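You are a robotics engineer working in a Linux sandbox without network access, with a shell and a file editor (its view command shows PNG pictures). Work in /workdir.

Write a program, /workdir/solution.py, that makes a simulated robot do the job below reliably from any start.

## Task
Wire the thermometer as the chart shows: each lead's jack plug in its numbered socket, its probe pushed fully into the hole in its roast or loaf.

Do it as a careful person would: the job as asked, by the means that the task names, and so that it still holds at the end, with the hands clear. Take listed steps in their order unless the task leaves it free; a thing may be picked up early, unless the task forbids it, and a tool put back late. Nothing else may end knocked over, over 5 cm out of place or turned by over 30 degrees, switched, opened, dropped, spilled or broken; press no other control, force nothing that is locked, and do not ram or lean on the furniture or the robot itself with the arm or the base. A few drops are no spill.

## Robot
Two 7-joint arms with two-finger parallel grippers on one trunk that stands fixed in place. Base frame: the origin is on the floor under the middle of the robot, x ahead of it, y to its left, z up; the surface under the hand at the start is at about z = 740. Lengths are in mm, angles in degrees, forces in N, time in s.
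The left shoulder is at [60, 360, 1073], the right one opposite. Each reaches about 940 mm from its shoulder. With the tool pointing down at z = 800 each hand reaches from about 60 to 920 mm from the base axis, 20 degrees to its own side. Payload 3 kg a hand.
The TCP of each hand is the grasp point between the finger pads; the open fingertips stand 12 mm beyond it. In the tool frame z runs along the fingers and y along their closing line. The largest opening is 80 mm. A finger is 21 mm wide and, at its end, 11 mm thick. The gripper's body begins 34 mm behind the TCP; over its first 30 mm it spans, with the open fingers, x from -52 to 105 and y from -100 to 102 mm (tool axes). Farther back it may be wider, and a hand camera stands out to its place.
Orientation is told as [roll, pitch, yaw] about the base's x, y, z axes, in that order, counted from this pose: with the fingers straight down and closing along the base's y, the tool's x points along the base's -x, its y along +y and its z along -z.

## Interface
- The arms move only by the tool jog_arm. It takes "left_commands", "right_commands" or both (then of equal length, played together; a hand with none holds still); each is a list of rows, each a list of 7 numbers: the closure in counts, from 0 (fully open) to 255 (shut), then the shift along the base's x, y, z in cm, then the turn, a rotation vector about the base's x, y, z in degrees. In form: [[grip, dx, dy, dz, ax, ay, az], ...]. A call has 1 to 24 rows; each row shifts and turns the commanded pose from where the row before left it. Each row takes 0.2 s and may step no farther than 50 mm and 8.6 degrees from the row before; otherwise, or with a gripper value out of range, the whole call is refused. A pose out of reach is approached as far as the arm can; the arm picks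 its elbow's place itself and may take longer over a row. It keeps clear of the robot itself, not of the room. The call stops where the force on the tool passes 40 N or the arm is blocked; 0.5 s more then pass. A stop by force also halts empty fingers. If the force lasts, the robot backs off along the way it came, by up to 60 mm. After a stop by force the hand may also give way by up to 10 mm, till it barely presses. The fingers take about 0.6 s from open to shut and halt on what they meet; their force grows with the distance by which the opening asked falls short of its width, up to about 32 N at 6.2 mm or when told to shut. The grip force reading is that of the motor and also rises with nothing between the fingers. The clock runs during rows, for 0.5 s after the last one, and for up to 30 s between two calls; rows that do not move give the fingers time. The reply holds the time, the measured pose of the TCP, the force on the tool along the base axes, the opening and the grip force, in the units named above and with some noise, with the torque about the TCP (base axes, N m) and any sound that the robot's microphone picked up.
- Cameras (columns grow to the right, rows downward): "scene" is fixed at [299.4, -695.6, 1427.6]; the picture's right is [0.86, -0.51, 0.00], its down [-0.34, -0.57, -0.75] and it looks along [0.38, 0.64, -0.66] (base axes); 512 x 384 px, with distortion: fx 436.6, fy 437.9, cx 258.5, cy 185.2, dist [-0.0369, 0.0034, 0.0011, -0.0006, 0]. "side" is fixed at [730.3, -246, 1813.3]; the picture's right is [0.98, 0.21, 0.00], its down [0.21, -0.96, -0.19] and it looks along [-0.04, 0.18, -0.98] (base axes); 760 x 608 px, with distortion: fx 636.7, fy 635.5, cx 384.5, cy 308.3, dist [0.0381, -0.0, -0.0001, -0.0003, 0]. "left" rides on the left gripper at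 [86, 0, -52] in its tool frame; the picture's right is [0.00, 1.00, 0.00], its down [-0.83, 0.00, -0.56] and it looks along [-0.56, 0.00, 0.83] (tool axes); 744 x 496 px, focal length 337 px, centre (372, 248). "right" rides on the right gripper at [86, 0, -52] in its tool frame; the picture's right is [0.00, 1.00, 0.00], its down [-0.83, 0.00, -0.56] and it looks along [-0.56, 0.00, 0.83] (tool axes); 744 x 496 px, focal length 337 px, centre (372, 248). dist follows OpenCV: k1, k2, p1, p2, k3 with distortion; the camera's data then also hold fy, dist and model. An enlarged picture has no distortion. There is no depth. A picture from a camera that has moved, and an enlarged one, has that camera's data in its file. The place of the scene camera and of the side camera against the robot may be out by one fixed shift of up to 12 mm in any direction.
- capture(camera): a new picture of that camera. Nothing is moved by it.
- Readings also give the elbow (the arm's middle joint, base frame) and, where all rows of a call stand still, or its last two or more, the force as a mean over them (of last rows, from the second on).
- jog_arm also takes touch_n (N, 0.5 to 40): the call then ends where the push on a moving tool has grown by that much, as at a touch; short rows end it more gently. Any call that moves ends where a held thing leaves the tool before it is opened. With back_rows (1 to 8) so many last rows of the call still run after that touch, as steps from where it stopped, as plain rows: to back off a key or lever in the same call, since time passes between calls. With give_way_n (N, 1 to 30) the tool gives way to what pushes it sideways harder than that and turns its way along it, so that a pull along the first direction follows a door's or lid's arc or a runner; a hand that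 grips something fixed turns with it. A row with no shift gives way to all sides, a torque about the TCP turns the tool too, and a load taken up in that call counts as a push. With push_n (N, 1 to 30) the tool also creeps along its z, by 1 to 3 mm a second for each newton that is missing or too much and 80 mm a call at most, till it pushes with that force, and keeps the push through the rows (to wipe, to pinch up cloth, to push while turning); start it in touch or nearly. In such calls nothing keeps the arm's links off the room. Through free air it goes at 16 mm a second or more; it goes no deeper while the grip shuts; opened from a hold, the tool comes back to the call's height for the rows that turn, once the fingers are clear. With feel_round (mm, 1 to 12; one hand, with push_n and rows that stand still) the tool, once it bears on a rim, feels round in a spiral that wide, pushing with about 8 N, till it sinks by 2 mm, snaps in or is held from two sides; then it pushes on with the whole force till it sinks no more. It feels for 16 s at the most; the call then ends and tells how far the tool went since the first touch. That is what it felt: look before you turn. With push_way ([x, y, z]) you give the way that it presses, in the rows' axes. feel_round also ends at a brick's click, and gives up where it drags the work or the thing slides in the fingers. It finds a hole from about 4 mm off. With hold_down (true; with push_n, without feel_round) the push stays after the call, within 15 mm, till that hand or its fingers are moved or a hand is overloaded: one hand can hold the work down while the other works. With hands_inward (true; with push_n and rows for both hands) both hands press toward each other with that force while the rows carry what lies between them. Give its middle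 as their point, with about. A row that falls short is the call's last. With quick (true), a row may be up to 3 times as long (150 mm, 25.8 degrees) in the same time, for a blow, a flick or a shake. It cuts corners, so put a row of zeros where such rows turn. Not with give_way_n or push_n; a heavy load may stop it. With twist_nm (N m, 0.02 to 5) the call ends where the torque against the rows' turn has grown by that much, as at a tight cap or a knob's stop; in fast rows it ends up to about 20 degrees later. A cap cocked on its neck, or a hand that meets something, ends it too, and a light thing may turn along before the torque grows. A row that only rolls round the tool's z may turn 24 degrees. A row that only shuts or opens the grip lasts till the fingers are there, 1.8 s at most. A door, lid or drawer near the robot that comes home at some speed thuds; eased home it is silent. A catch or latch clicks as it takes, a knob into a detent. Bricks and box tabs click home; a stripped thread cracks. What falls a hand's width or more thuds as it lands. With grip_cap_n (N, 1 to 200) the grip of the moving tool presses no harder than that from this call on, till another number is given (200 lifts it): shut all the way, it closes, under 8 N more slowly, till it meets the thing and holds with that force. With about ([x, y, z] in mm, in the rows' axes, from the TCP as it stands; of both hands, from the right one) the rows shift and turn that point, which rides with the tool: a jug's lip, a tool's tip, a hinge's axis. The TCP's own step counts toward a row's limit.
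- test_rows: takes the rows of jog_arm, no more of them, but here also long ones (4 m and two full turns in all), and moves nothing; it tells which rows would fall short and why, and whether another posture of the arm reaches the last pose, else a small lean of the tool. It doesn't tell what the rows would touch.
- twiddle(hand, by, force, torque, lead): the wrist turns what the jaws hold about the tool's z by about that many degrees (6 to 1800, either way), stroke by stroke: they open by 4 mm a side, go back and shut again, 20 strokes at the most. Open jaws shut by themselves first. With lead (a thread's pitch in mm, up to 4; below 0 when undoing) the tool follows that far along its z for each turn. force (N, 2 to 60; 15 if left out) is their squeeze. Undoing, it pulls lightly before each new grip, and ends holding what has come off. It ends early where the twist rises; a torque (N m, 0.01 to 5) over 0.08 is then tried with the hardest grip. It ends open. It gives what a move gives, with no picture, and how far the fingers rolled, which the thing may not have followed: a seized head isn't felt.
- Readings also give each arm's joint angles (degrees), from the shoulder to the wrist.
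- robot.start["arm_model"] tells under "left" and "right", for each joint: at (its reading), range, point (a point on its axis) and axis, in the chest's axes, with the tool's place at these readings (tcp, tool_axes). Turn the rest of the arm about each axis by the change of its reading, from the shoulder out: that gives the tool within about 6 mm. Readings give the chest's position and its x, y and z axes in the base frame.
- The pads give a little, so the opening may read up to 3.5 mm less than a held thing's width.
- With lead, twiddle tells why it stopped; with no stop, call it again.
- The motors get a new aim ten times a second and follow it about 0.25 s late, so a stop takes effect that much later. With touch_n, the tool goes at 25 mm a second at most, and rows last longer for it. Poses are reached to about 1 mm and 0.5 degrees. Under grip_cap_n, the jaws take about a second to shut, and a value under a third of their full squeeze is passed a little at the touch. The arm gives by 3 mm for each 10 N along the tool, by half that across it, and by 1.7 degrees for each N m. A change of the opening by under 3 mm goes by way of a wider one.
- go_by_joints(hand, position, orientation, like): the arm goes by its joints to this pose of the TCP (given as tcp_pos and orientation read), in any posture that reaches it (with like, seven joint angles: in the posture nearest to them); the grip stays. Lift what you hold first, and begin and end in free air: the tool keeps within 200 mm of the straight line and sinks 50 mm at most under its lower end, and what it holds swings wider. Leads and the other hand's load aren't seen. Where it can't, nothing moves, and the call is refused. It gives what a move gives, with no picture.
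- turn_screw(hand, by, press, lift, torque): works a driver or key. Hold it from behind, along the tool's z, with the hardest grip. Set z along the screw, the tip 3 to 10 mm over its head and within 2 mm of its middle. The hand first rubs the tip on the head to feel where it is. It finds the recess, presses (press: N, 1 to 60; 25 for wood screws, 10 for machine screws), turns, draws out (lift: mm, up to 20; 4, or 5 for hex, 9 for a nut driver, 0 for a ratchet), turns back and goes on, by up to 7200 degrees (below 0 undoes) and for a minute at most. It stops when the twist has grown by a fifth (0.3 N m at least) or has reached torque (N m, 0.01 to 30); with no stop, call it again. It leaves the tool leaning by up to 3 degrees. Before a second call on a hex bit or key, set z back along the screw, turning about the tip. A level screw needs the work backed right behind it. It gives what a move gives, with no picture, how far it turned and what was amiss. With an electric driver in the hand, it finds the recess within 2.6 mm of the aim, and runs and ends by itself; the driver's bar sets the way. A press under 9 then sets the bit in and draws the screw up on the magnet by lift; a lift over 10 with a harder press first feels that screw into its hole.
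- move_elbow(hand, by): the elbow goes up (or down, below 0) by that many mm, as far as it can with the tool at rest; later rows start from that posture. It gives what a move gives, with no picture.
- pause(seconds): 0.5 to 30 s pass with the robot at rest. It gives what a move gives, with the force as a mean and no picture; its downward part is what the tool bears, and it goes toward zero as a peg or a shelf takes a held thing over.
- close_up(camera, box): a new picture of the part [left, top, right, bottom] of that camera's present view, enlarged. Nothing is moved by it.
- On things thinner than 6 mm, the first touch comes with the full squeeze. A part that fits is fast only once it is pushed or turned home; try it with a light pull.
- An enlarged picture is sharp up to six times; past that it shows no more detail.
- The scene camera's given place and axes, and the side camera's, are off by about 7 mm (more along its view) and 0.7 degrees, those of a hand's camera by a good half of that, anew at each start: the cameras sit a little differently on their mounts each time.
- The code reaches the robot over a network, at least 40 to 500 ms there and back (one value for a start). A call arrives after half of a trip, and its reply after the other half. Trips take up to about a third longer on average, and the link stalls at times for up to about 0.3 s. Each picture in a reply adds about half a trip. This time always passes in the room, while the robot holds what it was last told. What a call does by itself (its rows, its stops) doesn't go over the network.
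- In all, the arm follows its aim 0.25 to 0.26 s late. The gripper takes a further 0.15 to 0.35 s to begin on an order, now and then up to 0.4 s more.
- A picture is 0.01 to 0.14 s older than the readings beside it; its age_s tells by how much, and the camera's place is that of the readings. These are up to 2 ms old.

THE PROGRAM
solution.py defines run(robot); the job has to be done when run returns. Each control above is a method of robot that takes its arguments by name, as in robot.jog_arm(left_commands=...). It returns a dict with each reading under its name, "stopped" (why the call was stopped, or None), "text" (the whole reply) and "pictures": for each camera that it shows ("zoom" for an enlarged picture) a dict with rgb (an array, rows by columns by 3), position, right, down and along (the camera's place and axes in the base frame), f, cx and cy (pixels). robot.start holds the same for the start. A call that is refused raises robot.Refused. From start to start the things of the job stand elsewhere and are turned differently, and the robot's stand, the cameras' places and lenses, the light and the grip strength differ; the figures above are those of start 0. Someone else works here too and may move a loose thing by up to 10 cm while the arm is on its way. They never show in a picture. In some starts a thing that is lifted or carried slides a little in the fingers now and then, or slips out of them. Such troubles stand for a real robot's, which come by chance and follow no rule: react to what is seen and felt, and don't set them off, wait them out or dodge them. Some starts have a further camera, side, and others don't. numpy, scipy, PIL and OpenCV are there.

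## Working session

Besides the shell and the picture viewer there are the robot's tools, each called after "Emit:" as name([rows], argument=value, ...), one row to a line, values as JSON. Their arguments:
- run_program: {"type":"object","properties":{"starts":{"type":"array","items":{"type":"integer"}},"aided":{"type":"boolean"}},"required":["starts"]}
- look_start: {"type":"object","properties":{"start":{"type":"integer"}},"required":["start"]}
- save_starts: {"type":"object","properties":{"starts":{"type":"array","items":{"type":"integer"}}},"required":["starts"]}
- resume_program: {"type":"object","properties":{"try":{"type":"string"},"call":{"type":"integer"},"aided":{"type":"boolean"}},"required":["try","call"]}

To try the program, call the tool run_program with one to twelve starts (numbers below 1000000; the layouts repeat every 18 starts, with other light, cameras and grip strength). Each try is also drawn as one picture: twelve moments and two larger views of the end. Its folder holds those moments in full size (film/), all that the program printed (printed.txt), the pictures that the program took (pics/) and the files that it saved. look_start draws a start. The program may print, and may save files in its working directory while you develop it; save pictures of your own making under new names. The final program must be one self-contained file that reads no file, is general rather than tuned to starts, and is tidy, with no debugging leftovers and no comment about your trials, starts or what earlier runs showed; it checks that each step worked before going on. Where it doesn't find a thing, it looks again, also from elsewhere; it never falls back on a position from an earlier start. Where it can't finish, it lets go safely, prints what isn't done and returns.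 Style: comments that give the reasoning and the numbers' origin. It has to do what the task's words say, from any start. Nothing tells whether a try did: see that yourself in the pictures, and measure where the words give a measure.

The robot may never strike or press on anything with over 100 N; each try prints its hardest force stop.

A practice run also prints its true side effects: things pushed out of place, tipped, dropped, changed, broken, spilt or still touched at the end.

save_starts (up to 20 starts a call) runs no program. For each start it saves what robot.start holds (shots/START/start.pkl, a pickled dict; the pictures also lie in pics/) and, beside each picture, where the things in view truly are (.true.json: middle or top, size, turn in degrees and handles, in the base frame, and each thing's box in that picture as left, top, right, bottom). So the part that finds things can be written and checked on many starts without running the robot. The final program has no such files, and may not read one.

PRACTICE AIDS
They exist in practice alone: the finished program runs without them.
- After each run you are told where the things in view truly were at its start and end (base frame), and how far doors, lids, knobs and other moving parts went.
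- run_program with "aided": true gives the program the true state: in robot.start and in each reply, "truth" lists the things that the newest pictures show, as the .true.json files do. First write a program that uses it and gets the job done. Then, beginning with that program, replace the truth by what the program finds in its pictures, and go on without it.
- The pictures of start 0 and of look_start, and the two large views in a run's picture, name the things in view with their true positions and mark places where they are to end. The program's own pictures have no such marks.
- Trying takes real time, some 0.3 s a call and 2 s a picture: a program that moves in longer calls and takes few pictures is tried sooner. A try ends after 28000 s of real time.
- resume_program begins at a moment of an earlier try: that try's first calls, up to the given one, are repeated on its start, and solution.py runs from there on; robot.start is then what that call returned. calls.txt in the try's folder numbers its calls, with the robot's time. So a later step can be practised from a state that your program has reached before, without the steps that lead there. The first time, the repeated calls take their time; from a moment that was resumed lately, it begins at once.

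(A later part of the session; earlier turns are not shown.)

Emit:
run_program(starts=[100,101,102,103,104,105,106,107,108,109,110,111])

```text
start 100: the program ran to its end; ended at 957 s after 492 calls; force stops 0; side effects: none; picture: runs/045_start100/film.png
truly, at the start (base frame, mm): blue probe lead middle [659.0, -19.0, 742.0]; blue jack plug middle [662.0, 252.0, 746.0], turned -179.0 degrees; blue probe middle [657.0, -315.0, 747.0], turned -1.0 degrees; yellow probe lead middle [553.0, 119.0, 742.0]; yellow jack plug middle [535.0, -151.0, 746.0], turned 178.0 degrees; yellow probe middle [573.0, 414.0, 747.0], turned -5.0 degrees; green probe lead middle [679.0, 111.0, 742.0]; green jack plug middle [669.0, -160.0, 746.0], turned 180.0 degrees; green probe middle [690.0, 406.0, 747.0], turned -3.0 degrees; red probe lead middle [569.0, -19.0, 742.0]; red jack plug middle [590.0, 251.0, 746.0], turned 178.0 degrees; red probe middle [547.0, -314.0, 747.0], turned -5.0 degrees; bread loaf middle [825.0, 244.0, 794.0], turned -90.0 degrees; meat loaf middle [823.0, -266.0, 780.0], turned -90.0 degrees; pork roast middle [820.0, -126.0, 782.0], turned -90.0 degrees; beef roast middle [819.0, 384.0, 786.0], turned -90.0 degrees
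truly, at the end (base frame, mm): blue probe lead middle [635.0, -24.0, 758.0]; blue jack plug middle [769.0, 117.0, 788.0], turned 91.0 degrees; blue probe middle [736.0, -126.0, 785.0], turned -90.0 degrees; yellow probe lead middle [626.0, 108.0, 758.0]; yellow jack plug middle [771.0, 79.0, 788.0], turned 144.0 degrees; yellow probe middle [737.0, 244.0, 785.0], turned 70.0 degrees; green probe lead middle [662.0, 188.0, 756.0]; green jack plug middle [773.0, 41.0, 788.0], turned 75.0 degrees; green probe middle [737.0, 385.0, 785.0], turned -167.0 degrees; red probe lead middle [630.0, -101.0, 757.0]; red jack plug middle [775.0, 3.0, 788.0], turned -87.0 degrees; red probe middle [737.0, -266.0, 785.0], turned 92.0 degrees; beef roast middle [820.0, 384.0, 786.0], turned -91.0 degrees; meat loaf middle [824.0, -266.0, 780.0], turned -90.0 degrees; bread loaf middle [826.0, 244.0, 794.0], turned -90.0 degrees; pork roast middle [821.0, -126.0, 782.0], turned -90.0 degrees
All four leads are wired.

start 101: the program ran to its end; ended at 1071 s after 525 calls; force stops 0; side effects: none; picture: runs/045_start101/film.png
truly, at the start (base frame, mm): blue probe lead middle [650.0, 39.0, 742.0]; blue jack plug middle [644.0, 310.0, 746.0], turned -177.0 degrees; blue probe middle [657.0, -257.0, 747.0], turned 0.0 degrees; yellow probe lead middle [616.0, 107.0, 742.0]; yellow jack plug middle [626.0, -164.0, 746.0], turned -177.0 degrees; yellow probe middle [605.0, 403.0, 747.0], turned 1.0 degrees; green probe lead middle [684.0, 20.0, 742.0]; green jack plug middle [693.0, -250.0, 746.0], turned -176.0 degrees; green probe middle [675.0, 316.0, 747.0], turned 1.0 degrees; red probe lead middle [578.0, -60.0, 742.0]; red jack plug middle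 [602.0, 210.0, 746.0], turned 175.0 degrees; red probe middle [548.0, -355.0, 747.0], turned -7.0 degrees; bread loaf middle [841.0, 208.0, 794.0], turned -84.0 degrees; beef roast middle [818.0, 346.0, 786.0], turned -84.0 degrees; grey thermometer middle [809.0, 16.0, 804.0], turned -86.0 degrees; roasting tin middle [831.0, 277.0, 749.0], turned -84.0 degrees
truly, at the end (base frame, mm): blue probe lead middle [624.0, -32.0, 763.0]; blue jack plug middle [745.0, 67.0, 788.0], turned -83.0 degrees; blue probe middle [776.0, -182.0, 785.0], turned -99.0 degrees; yellow probe lead middle [607.0, 88.0, 761.0]; yellow jack plug middle [749.0, 29.0, 788.0], turned -137.0 degrees; yellow probe middle [761.0, 199.0, 785.0], turned -83.0 degrees; green probe lead middle [646.0, 121.0, 760.0]; green jack plug middle [753.0, -9.0, 788.0], turned 97.0 degrees; green probe middle [737.0, 337.0, 785.0], turned -83.0 degrees; red probe lead middle [622.0, -152.0, 760.0]; red jack plug middle [757.0, -46.0, 788.0], turned -40.0 degrees; red probe middle [753.0, -320.0, 785.0], turned -104.0 degrees; beef roast middle [819.0, 346.0, 786.0], turned -84.0 degrees; meat loaf middle [840.0, -334.0, 780.0], turned -99.0 degrees; bread loaf middle [850.0, 209.0, 794.0], turned -83.0 degrees; pork roast middle [859.0, -195.0, 782.0], turned -99.0 degrees
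All four leads are wired.

start 102: the program ran to its end; ended at 990 s after 513 calls; force stops 0; side effects: none; picture: runs/045_start102/film.png
truly, at the start (base frame, mm): blue probe lead middle [648.0, -20.0, 742.0]; blue jack plug middle [659.0, 251.0, 746.0], turned 180.0 degrees; blue probe middle [638.0, -316.0, 747.0], turned -3.0 degrees; yellow probe lead middle [543.0, -126.0, 742.0]; yellow jack plug middle [548.0, -397.0, 746.0], turned -177.0 degrees; yellow probe middle [538.0, 170.0, 747.0], turned 0.0 degrees; green probe lead middle [682.0, -189.0, 742.0]; green jack plug middle [695.0, -460.0, 746.0], turned -176.0 degrees; green probe middle [670.0, 107.0, 747.0], turned 2.0 degrees; red probe lead middle [598.0, -159.0, 742.0]; red jack plug middle [601.0, 112.0, 746.0], turned -179.0 degrees; red probe middle [595.0, -455.0, 747.0], turned -1.0 degrees; meat loaf middle [874.0, -416.0, 780.0], turned -91.0 degrees; pork roast middle [875.0, -276.0, 782.0], turned -91.0 degrees; beef roast middle [839.0, 227.0, 786.0], turned -90.0 degrees; roasting tin middle [876.0, -346.0, 749.0], turned -91.0 degrees
truly, at the end (base frame, mm): blue probe lead middle [651.0, -108.0, 764.0]; blue jack plug middle [752.0, -33.0, 788.0], turned -89.0 degrees; blue probe middle [791.0, -274.0, 785.0], turned -91.0 degrees; yellow probe lead middle [617.0, -19.0, 758.0]; yellow jack plug middle [752.0, -71.0, 788.0], turned 107.0 degrees; yellow probe middle [766.0, 86.0, 785.0], turned -14.0 degrees; green probe lead middle [649.0, 31.0, 760.0]; green jack plug middle [751.0, -109.0, 788.0], turned -90.0 degrees; green probe middle [758.0, 226.0, 785.0], turned 90.0 degrees; red probe lead middle [658.0, -239.0, 758.0]; red jack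 plug middle [751.0, -147.0, 788.0], turned 93.0 degrees; red probe middle [788.0, -414.0, 785.0], turned 89.0 degrees; beef roast middle [840.0, 226.0, 786.0], turned -90.0 degrees; bread loaf middle [855.0, 87.0, 794.0], turned -90.0 degrees; meat loaf middle [875.0, -416.0, 780.0], turned -91.0 degrees; roasting tin middle [845.0, 156.0, 749.0], turned -90.0 degrees
All four leads are wired.

start 103: the program ran to its end; ended at 911 s after 497 calls; force stops 0; side effects: none; picture: runs/045_start103/film.png
truly, at the start (base frame, mm): blue probe lead middle [652.0, -31.0, 743.0]; blue jack plug middle [661.0, 238.0, 746.0], turned -90.0 degrees; blue probe middle [662.0, -325.0, 747.0], turned -1.0 degrees; yellow probe lead middle [559.0, -2.0, 742.0]; yellow jack plug middle [558.0, -273.0, 746.0], turned -179.0 degrees; yellow probe middle [562.0, 294.0, 747.0], turned -1.0 degrees; green probe lead middle [659.0, 44.0, 743.0]; green jack plug middle [676.0, -225.0, 746.0], turned -174.0 degrees; green probe middle [647.0, 338.0, 747.0], turned 0.0 degrees; red probe lead middle [585.0, -102.0, 742.0]; red jack plug middle [611.0, 168.0, 746.0], turned 176.0 degrees; red probe middle [556.0, -397.0, 747.0], turned -6.0 degrees; bread loaf middle [853.0, 201.0, 794.0], turned -81.0 degrees; beef roast middle [825.0, 338.0, 786.0], turned -81.0 degrees; grey thermometer middle [825.0, 8.0, 804.0], turned -91.0 degrees; pork roast middle [848.0, -182.0, 782.0], turned -94.0 degrees
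truly, at the end (base frame, mm): blue probe lead middle [634.0, -38.0, 758.0]; blue jack plug middle [764.0, 66.0, 788.0], turned 74.0 degrees; blue probe middle [764.0, -176.0, 785.0], turned -94.0 degrees; yellow probe lead middle [618.0, 83.0, 760.0]; yellow jack plug middle [764.0, 28.0, 788.0], turned -136.0 degrees; yellow probe middle [770.0, 188.0, 785.0], turned -81.0 degrees; green probe lead middle [649.0, 117.0, 759.0]; green jack plug middle [763.0, -10.0, 788.0], turned 90.0 degrees; green probe middle [744.0, 326.0, 785.0], turned 13.0 degrees; red probe lead middle [625.0, -152.0, 759.0]; red jack plug middle [764.0, -48.0, 788.0], turned -89.0 degrees; red probe middle [754.0, -315.0, 785.0], turned -95.0 degrees; beef roast middle [825.0, 338.0, 786.0], turned -81.0 degrees; meat loaf middle [841.0, -322.0, 780.0], turned -94.0 degrees; bread loaf middle [858.0, 202.0, 794.0], turned -81.0 degrees; pork roast middle [849.0, -182.0, 782.0], turned -94.0 degrees
All four leads are wired.

start 104: the program ran to its end; ended at 882 s after 451 calls; force stops 0; side effects: none; picture: runs/045_start104/film.png
truly, at the start (base frame, mm): blue probe lead middle [629.0, 76.0, 742.0]; blue jack plug middle [629.0, 347.0, 746.0], turned -178.0 degrees; blue probe middle [631.0, -220.0, 747.0], turned -1.0 degrees; yellow probe lead middle [542.0, 28.0, 742.0]; yellow jack plug middle [538.0, -243.0, 746.0], turned -179.0 degrees; yellow probe middle [548.0, 324.0, 747.0], turned -2.0 degrees; green probe lead middle [660.0, -66.0, 742.0]; green jack plug middle [644.0, -337.0, 746.0], turned 178.0 degrees; green probe middle [679.0, 229.0, 747.0], turned -4.0 degrees; red probe lead middle [580.0, -92.0, 742.0]; red jack plug middle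 [579.0, 179.0, 746.0], turned -178.0 degrees; red probe middle [582.0, -388.0, 747.0], turned -1.0 degrees; grey thermometer middle [785.0, -36.0, 804.0], turned -83.0 degrees
truly, at the end (base frame, mm): blue probe lead middle [628.0, -67.0, 768.0]; blue jack plug middle [717.0, 13.0, 788.0], turned 99.0 degrees; blue probe middle [763.0, -238.0, 785.0], turned -77.0 degrees; yellow probe lead middle [602.0, 41.0, 759.0]; yellow jack plug middle [721.0, -25.0, 788.0], turned -111.0 degrees; yellow probe middle [774.0, 151.0, 785.0], turned -83.0 degrees; green probe lead middle [636.0, 80.0, 759.0]; green jack plug middle [727.0, -63.0, 788.0], turned -85.0 degrees; green probe middle [756.0, 289.0, 785.0], turned -83.0 degrees; red probe lead middle [645.0, -187.0, 762.0]; red jack plug middle [731.0, -100.0, 788.0], turned -53.0 degrees; red probe middle [763.0, -378.0, 785.0], turned -91.0 degrees; beef roast middle [837.0, 299.0, 786.0], turned -83.0 degrees; meat loaf middle [850.0, -378.0, 780.0], turned -90.0 degrees; bread loaf middle [863.0, 161.0, 794.0], turned -83.0 degrees; pork roast middle [848.0, -238.0, 782.0], turned -90.0 degrees
All four leads are wired.

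start 105: the program ran to its end; ended at 1017 s after 504 calls; force stops 0; side effects: none; picture: runs/045_start105/film.png
truly, at the start (base frame, mm): blue probe lead middle [652.0, 102.0, 742.0]; blue jack plug middle [650.0, 373.0, 746.0], turned -178.0 degrees; blue probe middle [656.0, -194.0, 747.0], turned 0.0 degrees; yellow probe lead middle [559.0, 176.0, 742.0]; yellow jack plug middle [576.0, -94.0, 746.0], turned -175.0 degrees; yellow probe middle [542.0, 472.0, 747.0], turned 3.0 degrees; green probe lead middle [709.0, 152.0, 742.0]; green jack plug middle [696.0, -119.0, 746.0], turned 179.0 degrees; green probe middle [724.0, 447.0, 747.0], turned -4.0 degrees; red probe lead middle [604.0, 37.0, 742.0]; red jack plug middle [618.0, 307.0, 746.0], turned 179.0 degrees; red probe middle [588.0, -259.0, 747.0], turned -4.0 degrees; pork roast middle [838.0, -84.0, 782.0], turned -94.0 degrees; meat loaf middle [831.0, -224.0, 780.0], turned -94.0 degrees; roasting tin middle [836.0, -154.0, 749.0], turned -94.0 degrees; grey thermometer middle [813.0, 110.0, 804.0], turned -90.0 degrees
truly, at the end (base frame, mm): blue probe lead middle [617.0, 67.0, 760.0]; blue jack plug middle [752.0, 167.0, 788.0], turned -74.0 degrees; blue probe middle [755.0, -79.0, 785.0], turned -94.0 degrees; yellow probe lead middle [614.0, 216.0, 760.0]; yellow jack plug middle [752.0, 129.0, 788.0], turned -103.0 degrees; yellow probe middle [776.0, 306.0, 785.0], turned 45.0 degrees; green probe lead middle [668.0, 239.0, 760.0]; green jack plug middle [752.0, 91.0, 788.0], turned -131.0 degrees; green probe middle [778.0, 445.0, 785.0], turned -92.0 degrees; red probe lead middle [624.0, -43.0, 761.0]; red jack plug middle [753.0, 53.0,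 788.0], turned 52.0 degrees; red probe middle [746.0, -218.0, 785.0], turned -94.0 degrees; meat loaf middle [833.0, -224.0, 780.0], turned -94.0 degrees; pork roast middle [839.0, -84.0, 782.0], turned -94.0 degrees; beef roast middle [860.0, 442.0, 786.0], turned -92.0 degrees; bread loaf middle [865.0, 302.0, 794.0], turned -93.0 degrees
All four leads are wired.

start 106: the program ran to its end; ended at 1017 s after 528 calls; force stops 0; side effects: none; picture: runs/045_start106/film.png
truly, at the start (base frame, mm): blue probe lead middle [639.0, 97.0, 742.0]; blue jack plug middle [656.0, 366.0, 746.0], turned -180.0 degrees; blue probe middle [537.0, -166.0, 751.0], turned 4.0 degrees; yellow probe lead middle [544.0, 35.0, 742.0]; yellow jack plug middle [536.0, -236.0, 746.0], turned 171.0 degrees; yellow probe middle [554.0, 331.0, 747.0], turned -2.0 degrees; green probe lead middle [701.0, -2.0, 742.0]; green jack plug middle [700.0, -273.0, 746.0], turned -179.0 degrees; green probe middle [703.0, 294.0, 747.0], turned -1.0 degrees; red probe lead middle [648.0, -125.0, 742.0]; red jack plug middle [678.0, 145.0, 746.0], turned 176.0 degrees; red probe middle [616.0, -419.0, 747.0], turned -7.0 degrees; grey thermometer middle [783.0, 21.0, 804.0], turned -94.0 degrees
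truly, at the end (base frame, mm): blue probe lead middle [598.0, -35.0, 759.0]; blue jack plug middle [726.0, 81.0, 788.0], turned -91.0 degrees; blue probe middle [753.0, -171.0, 785.0], turned 87.0 degrees; yellow probe lead middle [610.0, 81.0, 759.0]; yellow jack plug middle [724.0, 43.0, 788.0], turned -153.0 degrees; yellow probe middle [769.0, 207.0, 785.0], turned -85.0 degrees; green probe lead middle [659.0, 138.0, 759.0]; green jack plug middle [720.0, 6.0, 788.0], turned 73.0 degrees; green probe middle [751.0, 345.0, 785.0], turned 95.0 degrees; red probe lead middle [606.0, -139.0, 758.0]; red jack plug middle [718.0, -32.0, 788.0], turned 55.0 degrees; red probe middle [744.0, -311.0, 785.0], turned -94.0 degrees; beef roast middle [833.0, 352.0, 786.0], turned -85.0 degrees; meat loaf middle [831.0, -316.0, 780.0], turned -93.0 degrees; pork roast middle [837.0, -176.0, 782.0], turned -93.0 degrees; bread loaf middle [859.0, 214.0, 794.0], turned -85.0 degrees
All four leads are wired.

start 107: the program ran to its end; ended at 1114 s after 544 calls; force stops 0; side effects: none; picture: runs/045_start107/film.png
truly, at the start (base frame, mm): blue probe lead middle [649.0, 70.0, 742.0]; blue jack plug middle [655.0, 341.0, 746.0], turned 180.0 degrees; blue probe middle [663.0, -225.0, 747.0], turned 8.0 degrees; yellow probe lead middle [550.0, 20.0, 743.0]; yellow jack plug middle [544.0, -251.0, 746.0], turned 180.0 degrees; yellow probe middle [544.0, 316.0, 747.0], turned -1.0 degrees; green probe lead middle [710.0, 69.0, 742.0]; green jack plug middle [725.0, -202.0, 746.0], turned -175.0 degrees; green probe middle [695.0, 364.0, 747.0], turned 2.0 degrees; red probe lead middle [600.0, -70.0, 742.0]; red jack plug middle [539.0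, 194.0, 746.0], turned -167.0 degrees; red probe middle [666.0, -359.0, 747.0], turned 12.0 degrees
truly, at the end (base frame, mm): blue probe lead middle [621.0, -37.0, 762.0]; blue jack plug middle [736.0, 70.0, 788.0], turned -80.0 degrees; blue probe middle [787.0, -173.0, 785.0], turned -89.0 degrees; yellow probe lead middle [608.0, 111.0, 762.0]; yellow jack plug middle [735.0, 32.0, 788.0], turned -91.0 degrees; yellow probe middle [782.0, 196.0, 785.0], turned -92.0 degrees; green probe lead middle [638.0, 157.0, 760.0]; green jack plug middle [735.0, -6.0, 788.0], turned -111.0 degrees; green probe middle [783.0, 336.0, 785.0], turned -91.0 degrees; red probe lead middle [623.0, -179.0, 759.0]; red jack plug middle [735.0, -44.0, 788.0], turned 88.0 degrees; red probe middle [790.0, -313.0, 785.0], turned 143.0 degrees; beef roast middle [865.0, 334.0, 786.0], turned -92.0 degrees; bread loaf middle [871.0, 194.0, 794.0], turned -92.0 degrees; meat loaf middle [877.0, -310.0, 780.0], turned -88.0 degrees; pork roast middle [871.0, -170.0, 782.0], turned -88.0 degrees
red plug: the fingers closed to 1.3 mm
All four leads are wired.

start 108: the program ran to its end; ended at 874 s after 494 calls; force stops 0; side effects: none; picture: runs/045_start108/film.png
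truly, at the start (base frame, mm): blue probe lead middle [671.0, -105.0, 742.0]; blue jack plug middle [672.0, 166.0, 746.0], turned -179.0 degrees; blue probe middle [675.0, -401.0, 747.0], turned -1.0 degrees; yellow probe lead middle [606.0, 49.0, 743.0]; yellow jack plug middle [569.0, -220.0, 746.0], turned -103.0 degrees; yellow probe middle [647.0, 341.0, 747.0], turned -9.0 degrees; green probe lead middle [662.0, -2.0, 744.0]; green jack plug middle [693.0, -263.0, 746.0], turned 169.0 degrees; green probe middle [600.0, 286.0, 747.0], turned 3.0 degrees; red probe lead middle [565.0, -77.0, 742.0]; red jack plug middle [543.0, 193.0, 746.0], turned -174.0 degrees; red probe middle [588.0, -372.0, 747.0], turned 4.0 degrees; grey thermometer middle [813.0, -40.0, 804.0], turned -90.0 degrees; bread loaf middle [868.0, 164.0, 794.0], turned -84.0 degrees; beef roast middle [846.0, 302.0, 786.0], turned -84.0 degrees
truly, at the end (base frame, mm): blue probe lead middle [700.0, -96.0, 758.0]; blue jack plug middle [752.0, 16.0, 788.0], turned 58.0 degrees; blue probe middle [771.0, -237.0, 785.0], turned -101.0 degrees; yellow probe lead middle [654.0, 61.0, 760.0]; yellow jack plug middle [752.0, -22.0, 788.0], turned 87.0 degrees; yellow probe middle [781.0, 155.0, 785.0], turned 96.0 degrees; green probe lead middle [658.0, 82.0, 762.0]; green jack plug middle [752.0, -60.0, 788.0], turned -107.0 degrees; green probe middle [766.0, 294.0, 785.0], turned -84.0 degrees; red probe lead middle [634.0, -183.0, 758.0]; red jack plug middle [753.0, -98.0, 788.0], turned -69.0 degrees; red probe middle [745.0, -375.0, 785.0], turned -60.0 degrees; meat loaf middle [831.0, -391.0, 780.0], turned -101.0 degrees; beef roast middle [847.0, 302.0, 786.0], turned -84.0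 degrees; pork roast middle [854.0, -253.0, 782.0], turned -101.0 degrees; bread loaf middle [870.0, 164.0, 794.0], turned -84.0 degrees
All four leads are wired.

start 109: the program ran to its end; ended at 1083 s after 520 calls; force stops 0; side effects: none; picture: runs/045_start109/film.png
truly, at the start (base frame, mm): blue probe lead middle [651.0, -66.0, 743.0]; blue jack plug middle [644.0, 199.0, 746.0], turned 172.0 degrees; blue probe middle [663.0, -355.0, 747.0], turned -10.0 degrees; yellow probe lead middle [540.0, 63.0, 742.0]; yellow jack plug middle [532.0, -207.0, 746.0], turned 180.0 degrees; yellow probe middle [551.0, 359.0, 747.0], turned -3.0 degrees; green probe lead middle [690.0, 83.0, 742.0]; green jack plug middle [716.0, -187.0, 746.0], turned -173.0 degrees; green probe middle [668.0, 377.0, 747.0], turned -4.0 degrees; red probe lead middle [659.0, 54.0, 743.0]; red jack plug middle [711.0, 318.0, 746.0], turned 174.0 degrees; red probe middle [614.0, -237.0, 747.0], turned -11.0 degrees; bread loaf middle [841.0, 192.0, 794.0], turned -91.0 degrees; pork roast middle [848.0, -185.0, 782.0], turned -88.0 degrees; grey thermometer middle [787.0, 9.0, 804.0], turned -83.0 degrees; beef roast middle [835.0, 332.0, 786.0], turned -91.0 degrees
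truly, at the end (base frame, mm): blue probe lead middle [606.0, -94.0, 759.0]; blue jack plug middle [720.0, 58.0, 788.0], turned -59.0 degrees; blue probe middle [765.0, -188.0, 785.0], turned -88.0 degrees; yellow probe lead middle [601.0, 66.0, 760.0]; yellow jack plug middle [725.0, 20.0, 788.0], turned -110.0 degrees; yellow probe middle [754.0, 192.0, 785.0], turned -90.0 degrees; green probe lead middle [639.0, 134.0, 761.0]; green jack plug middle [729.0, -17.0, 788.0], turned -83.0 degrees; green probe middle [755.0, 333.0, 785.0], turned 101.0 degrees; red probe lead middle [642.0, -145.0, 765.0]; red jack plug middle [733.0, -55.0, 788.0], turned -83.0 degrees; red probe middle [770.0, -328.0, 785.0], turned 92.0 degrees; beef roast middle [837.0, 332.0, 786.0], turned -91.0 degrees; bread loaf middle [844.0, 191.0, 794.0], turned -90.0 degrees; meat loaf middle [857.0, -325.0, 780.0], turned -88.0 degrees; pork roast middle [849.0, -185.0, 782.0], turned -88.0 degrees
All four leads are wired.

start 110: the program ran to its end; ended at 1189 s after 584 calls; force stops 0; side effects: none; picture: runs/045_start110/film.png
truly, at the start (base frame, mm): blue probe lead middle [642.0, 82.0, 743.0]; blue jack plug middle [644.0, 354.0, 746.0], turned -179.0 degrees; blue probe middle [633.0, -213.0, 747.0], turned -89.0 degrees; yellow probe lead middle [571.0, 109.0, 742.0]; yellow jack plug middle [559.0, -162.0, 746.0], turned 179.0 degrees; yellow probe middle [584.0, 405.0, 747.0], turned -3.0 degrees; green probe lead middle [701.0, 127.0, 742.0]; green jack plug middle [706.0, -143.0, 746.0], turned -177.0 degrees; green probe middle [696.0, 423.0, 747.0], turned 0.0 degrees; red probe lead middle [628.0, -88.0, 742.0]; red jack plug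 middle [582.0, 179.0, 746.0], turned -167.0 degrees; red probe middle [679.0, -379.0, 747.0], turned 9.0 degrees; beef roast middle [826.0, 384.0, 786.0], turned -88.0 degrees; bread loaf middle [838.0, 244.0, 794.0], turned -88.0 degrees; roasting tin middle [833.0, 314.0, 749.0], turned -88.0 degrees; small trussed chicken middle [628.0, 624.0, 785.0], turned -90.0 degrees
truly, at the end (base frame, mm): blue probe lead middle [651.0, 4.0, 767.0]; blue jack plug middle [756.0, 109.0, 788.0], turned -83.0 degrees; blue probe middle [748.0, -139.0, 785.0], turned 93.0 degrees; yellow probe lead middle [626.0, 110.0, 757.0]; yellow jack plug middle [760.0, 71.0, 788.0], turned 111.0 degrees; yellow probe middle [750.0, 240.0, 785.0], turned 92.0 degrees; green probe lead middle [662.0, 187.0, 757.0]; green jack plug middle [765.0, 33.0, 788.0], turned 87.0 degrees; green probe middle [745.0, 381.0, 785.0], turned -92.0 degrees; red probe lead middle [646.0, -115.0, 757.0]; red jack plug middle [768.0, -4.0, 788.0], turned -83.0 degrees; red probe middle [755.0, -280.0, 785.0], turned 93.0 degrees; beef roast middle [827.0, 383.0, 786.0], turned -88.0 degrees; bread loaf middle [840.0, 243.0, 794.0], turned -88.0 degrees; meat loaf middle [842.0, -275.0, 780.0], turned -87.0 degrees; pork roast middle [833.0, -135.0, 782.0], turned -87.0 degrees
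All four leads are wired.

start 111: the program ran to its end; ended at 941 s after 478 calls; force stops 0; side effects: none; picture: runs/045_start111/film.png
truly, at the start (base frame, mm): blue probe lead middle [646.0, -23.0, 742.0]; blue jack plug middle [640.0, 248.0, 746.0], turned -177.0 degrees; blue probe middle [654.0, -319.0, 747.0], turned 1.0 degrees; yellow probe lead middle [595.0, 62.0, 742.0]; yellow jack plug middle [583.0, -209.0, 746.0], turned 179.0 degrees; yellow probe middle [610.0, 358.0, 747.0], turned -4.0 degrees; green probe lead middle [689.0, 56.0, 742.0]; green jack plug middle [680.0, -215.0, 746.0], turned 180.0 degrees; green probe middle [699.0, 352.0, 747.0], turned -3.0 degrees; red probe lead middle [563.0, -19.0, 742.0]; red jack plug middle [577.0, 251.0, 746.0], turned 179.0 degrees; red probe middle [548.0, -315.0, 747.0], turned -4.0 degrees; beef roast middle [826.0, 348.0, 786.0], turned -86.0 degrees; bread loaf middle [842.0, 208.0, 794.0], turned -86.0 degrees; roasting tin middle [835.0, 278.0, 749.0], turned -86.0 degrees; pork roast middle [856.0, -191.0, 782.0], turned -91.0 degrees
truly, at the end (base frame, mm): blue probe lead middle [622.0, -51.0, 759.0]; blue jack plug middle [752.0, 67.0, 788.0], turned 77.0 degrees; blue probe middle [772.0, -190.0, 785.0], turned -94.0 degrees; yellow probe lead middle [607.0, 95.0, 760.0]; yellow jack plug middle [752.0, 28.0, 788.0], turned -111.0 degrees; yellow probe middle [756.0, 203.0, 785.0], turned -81.0 degrees; green probe lead middle [652.0, 128.0, 760.0]; green jack plug middle [751.0, -10.0, 788.0], turned -110.0 degrees; green probe middle [745.0, 342.0, 785.0], turned -86.0 degrees; red probe lead middle [634.0, -160.0, 760.0]; red jack plug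 middle [752.0, -47.0, 788.0], turned -77.0 degrees; red probe middle [770.0, -330.0, 785.0], turned -107.0 degrees; beef roast middle [827.0, 347.0, 786.0], turned -86.0 degrees; bread loaf middle [845.0, 208.0, 794.0], turned -86.0 degrees; meat loaf middle [858.0, -331.0, 780.0], turned -91.0 degrees; pork roast middle [857.0, -191.0, 782.0], turned -91.0 degrees
All four leads are wired.
```

```bash
cd /workdir && cmp solution.py dev/final_v1.py && echo same && wc -l solution.py && ls runs | tail -15 && ls runs/045_start106
```

```text
same
1880 solution.py
044_start84
044_start88
044_start89
045_start100
045_start101
045_start102
045_start103
045_start104
045_start105
045_start106
045_start107
045_start108
045_start109
045_start110
045_start111
calls.txt
film
film.png
pics
printed.txt
solution.py
```

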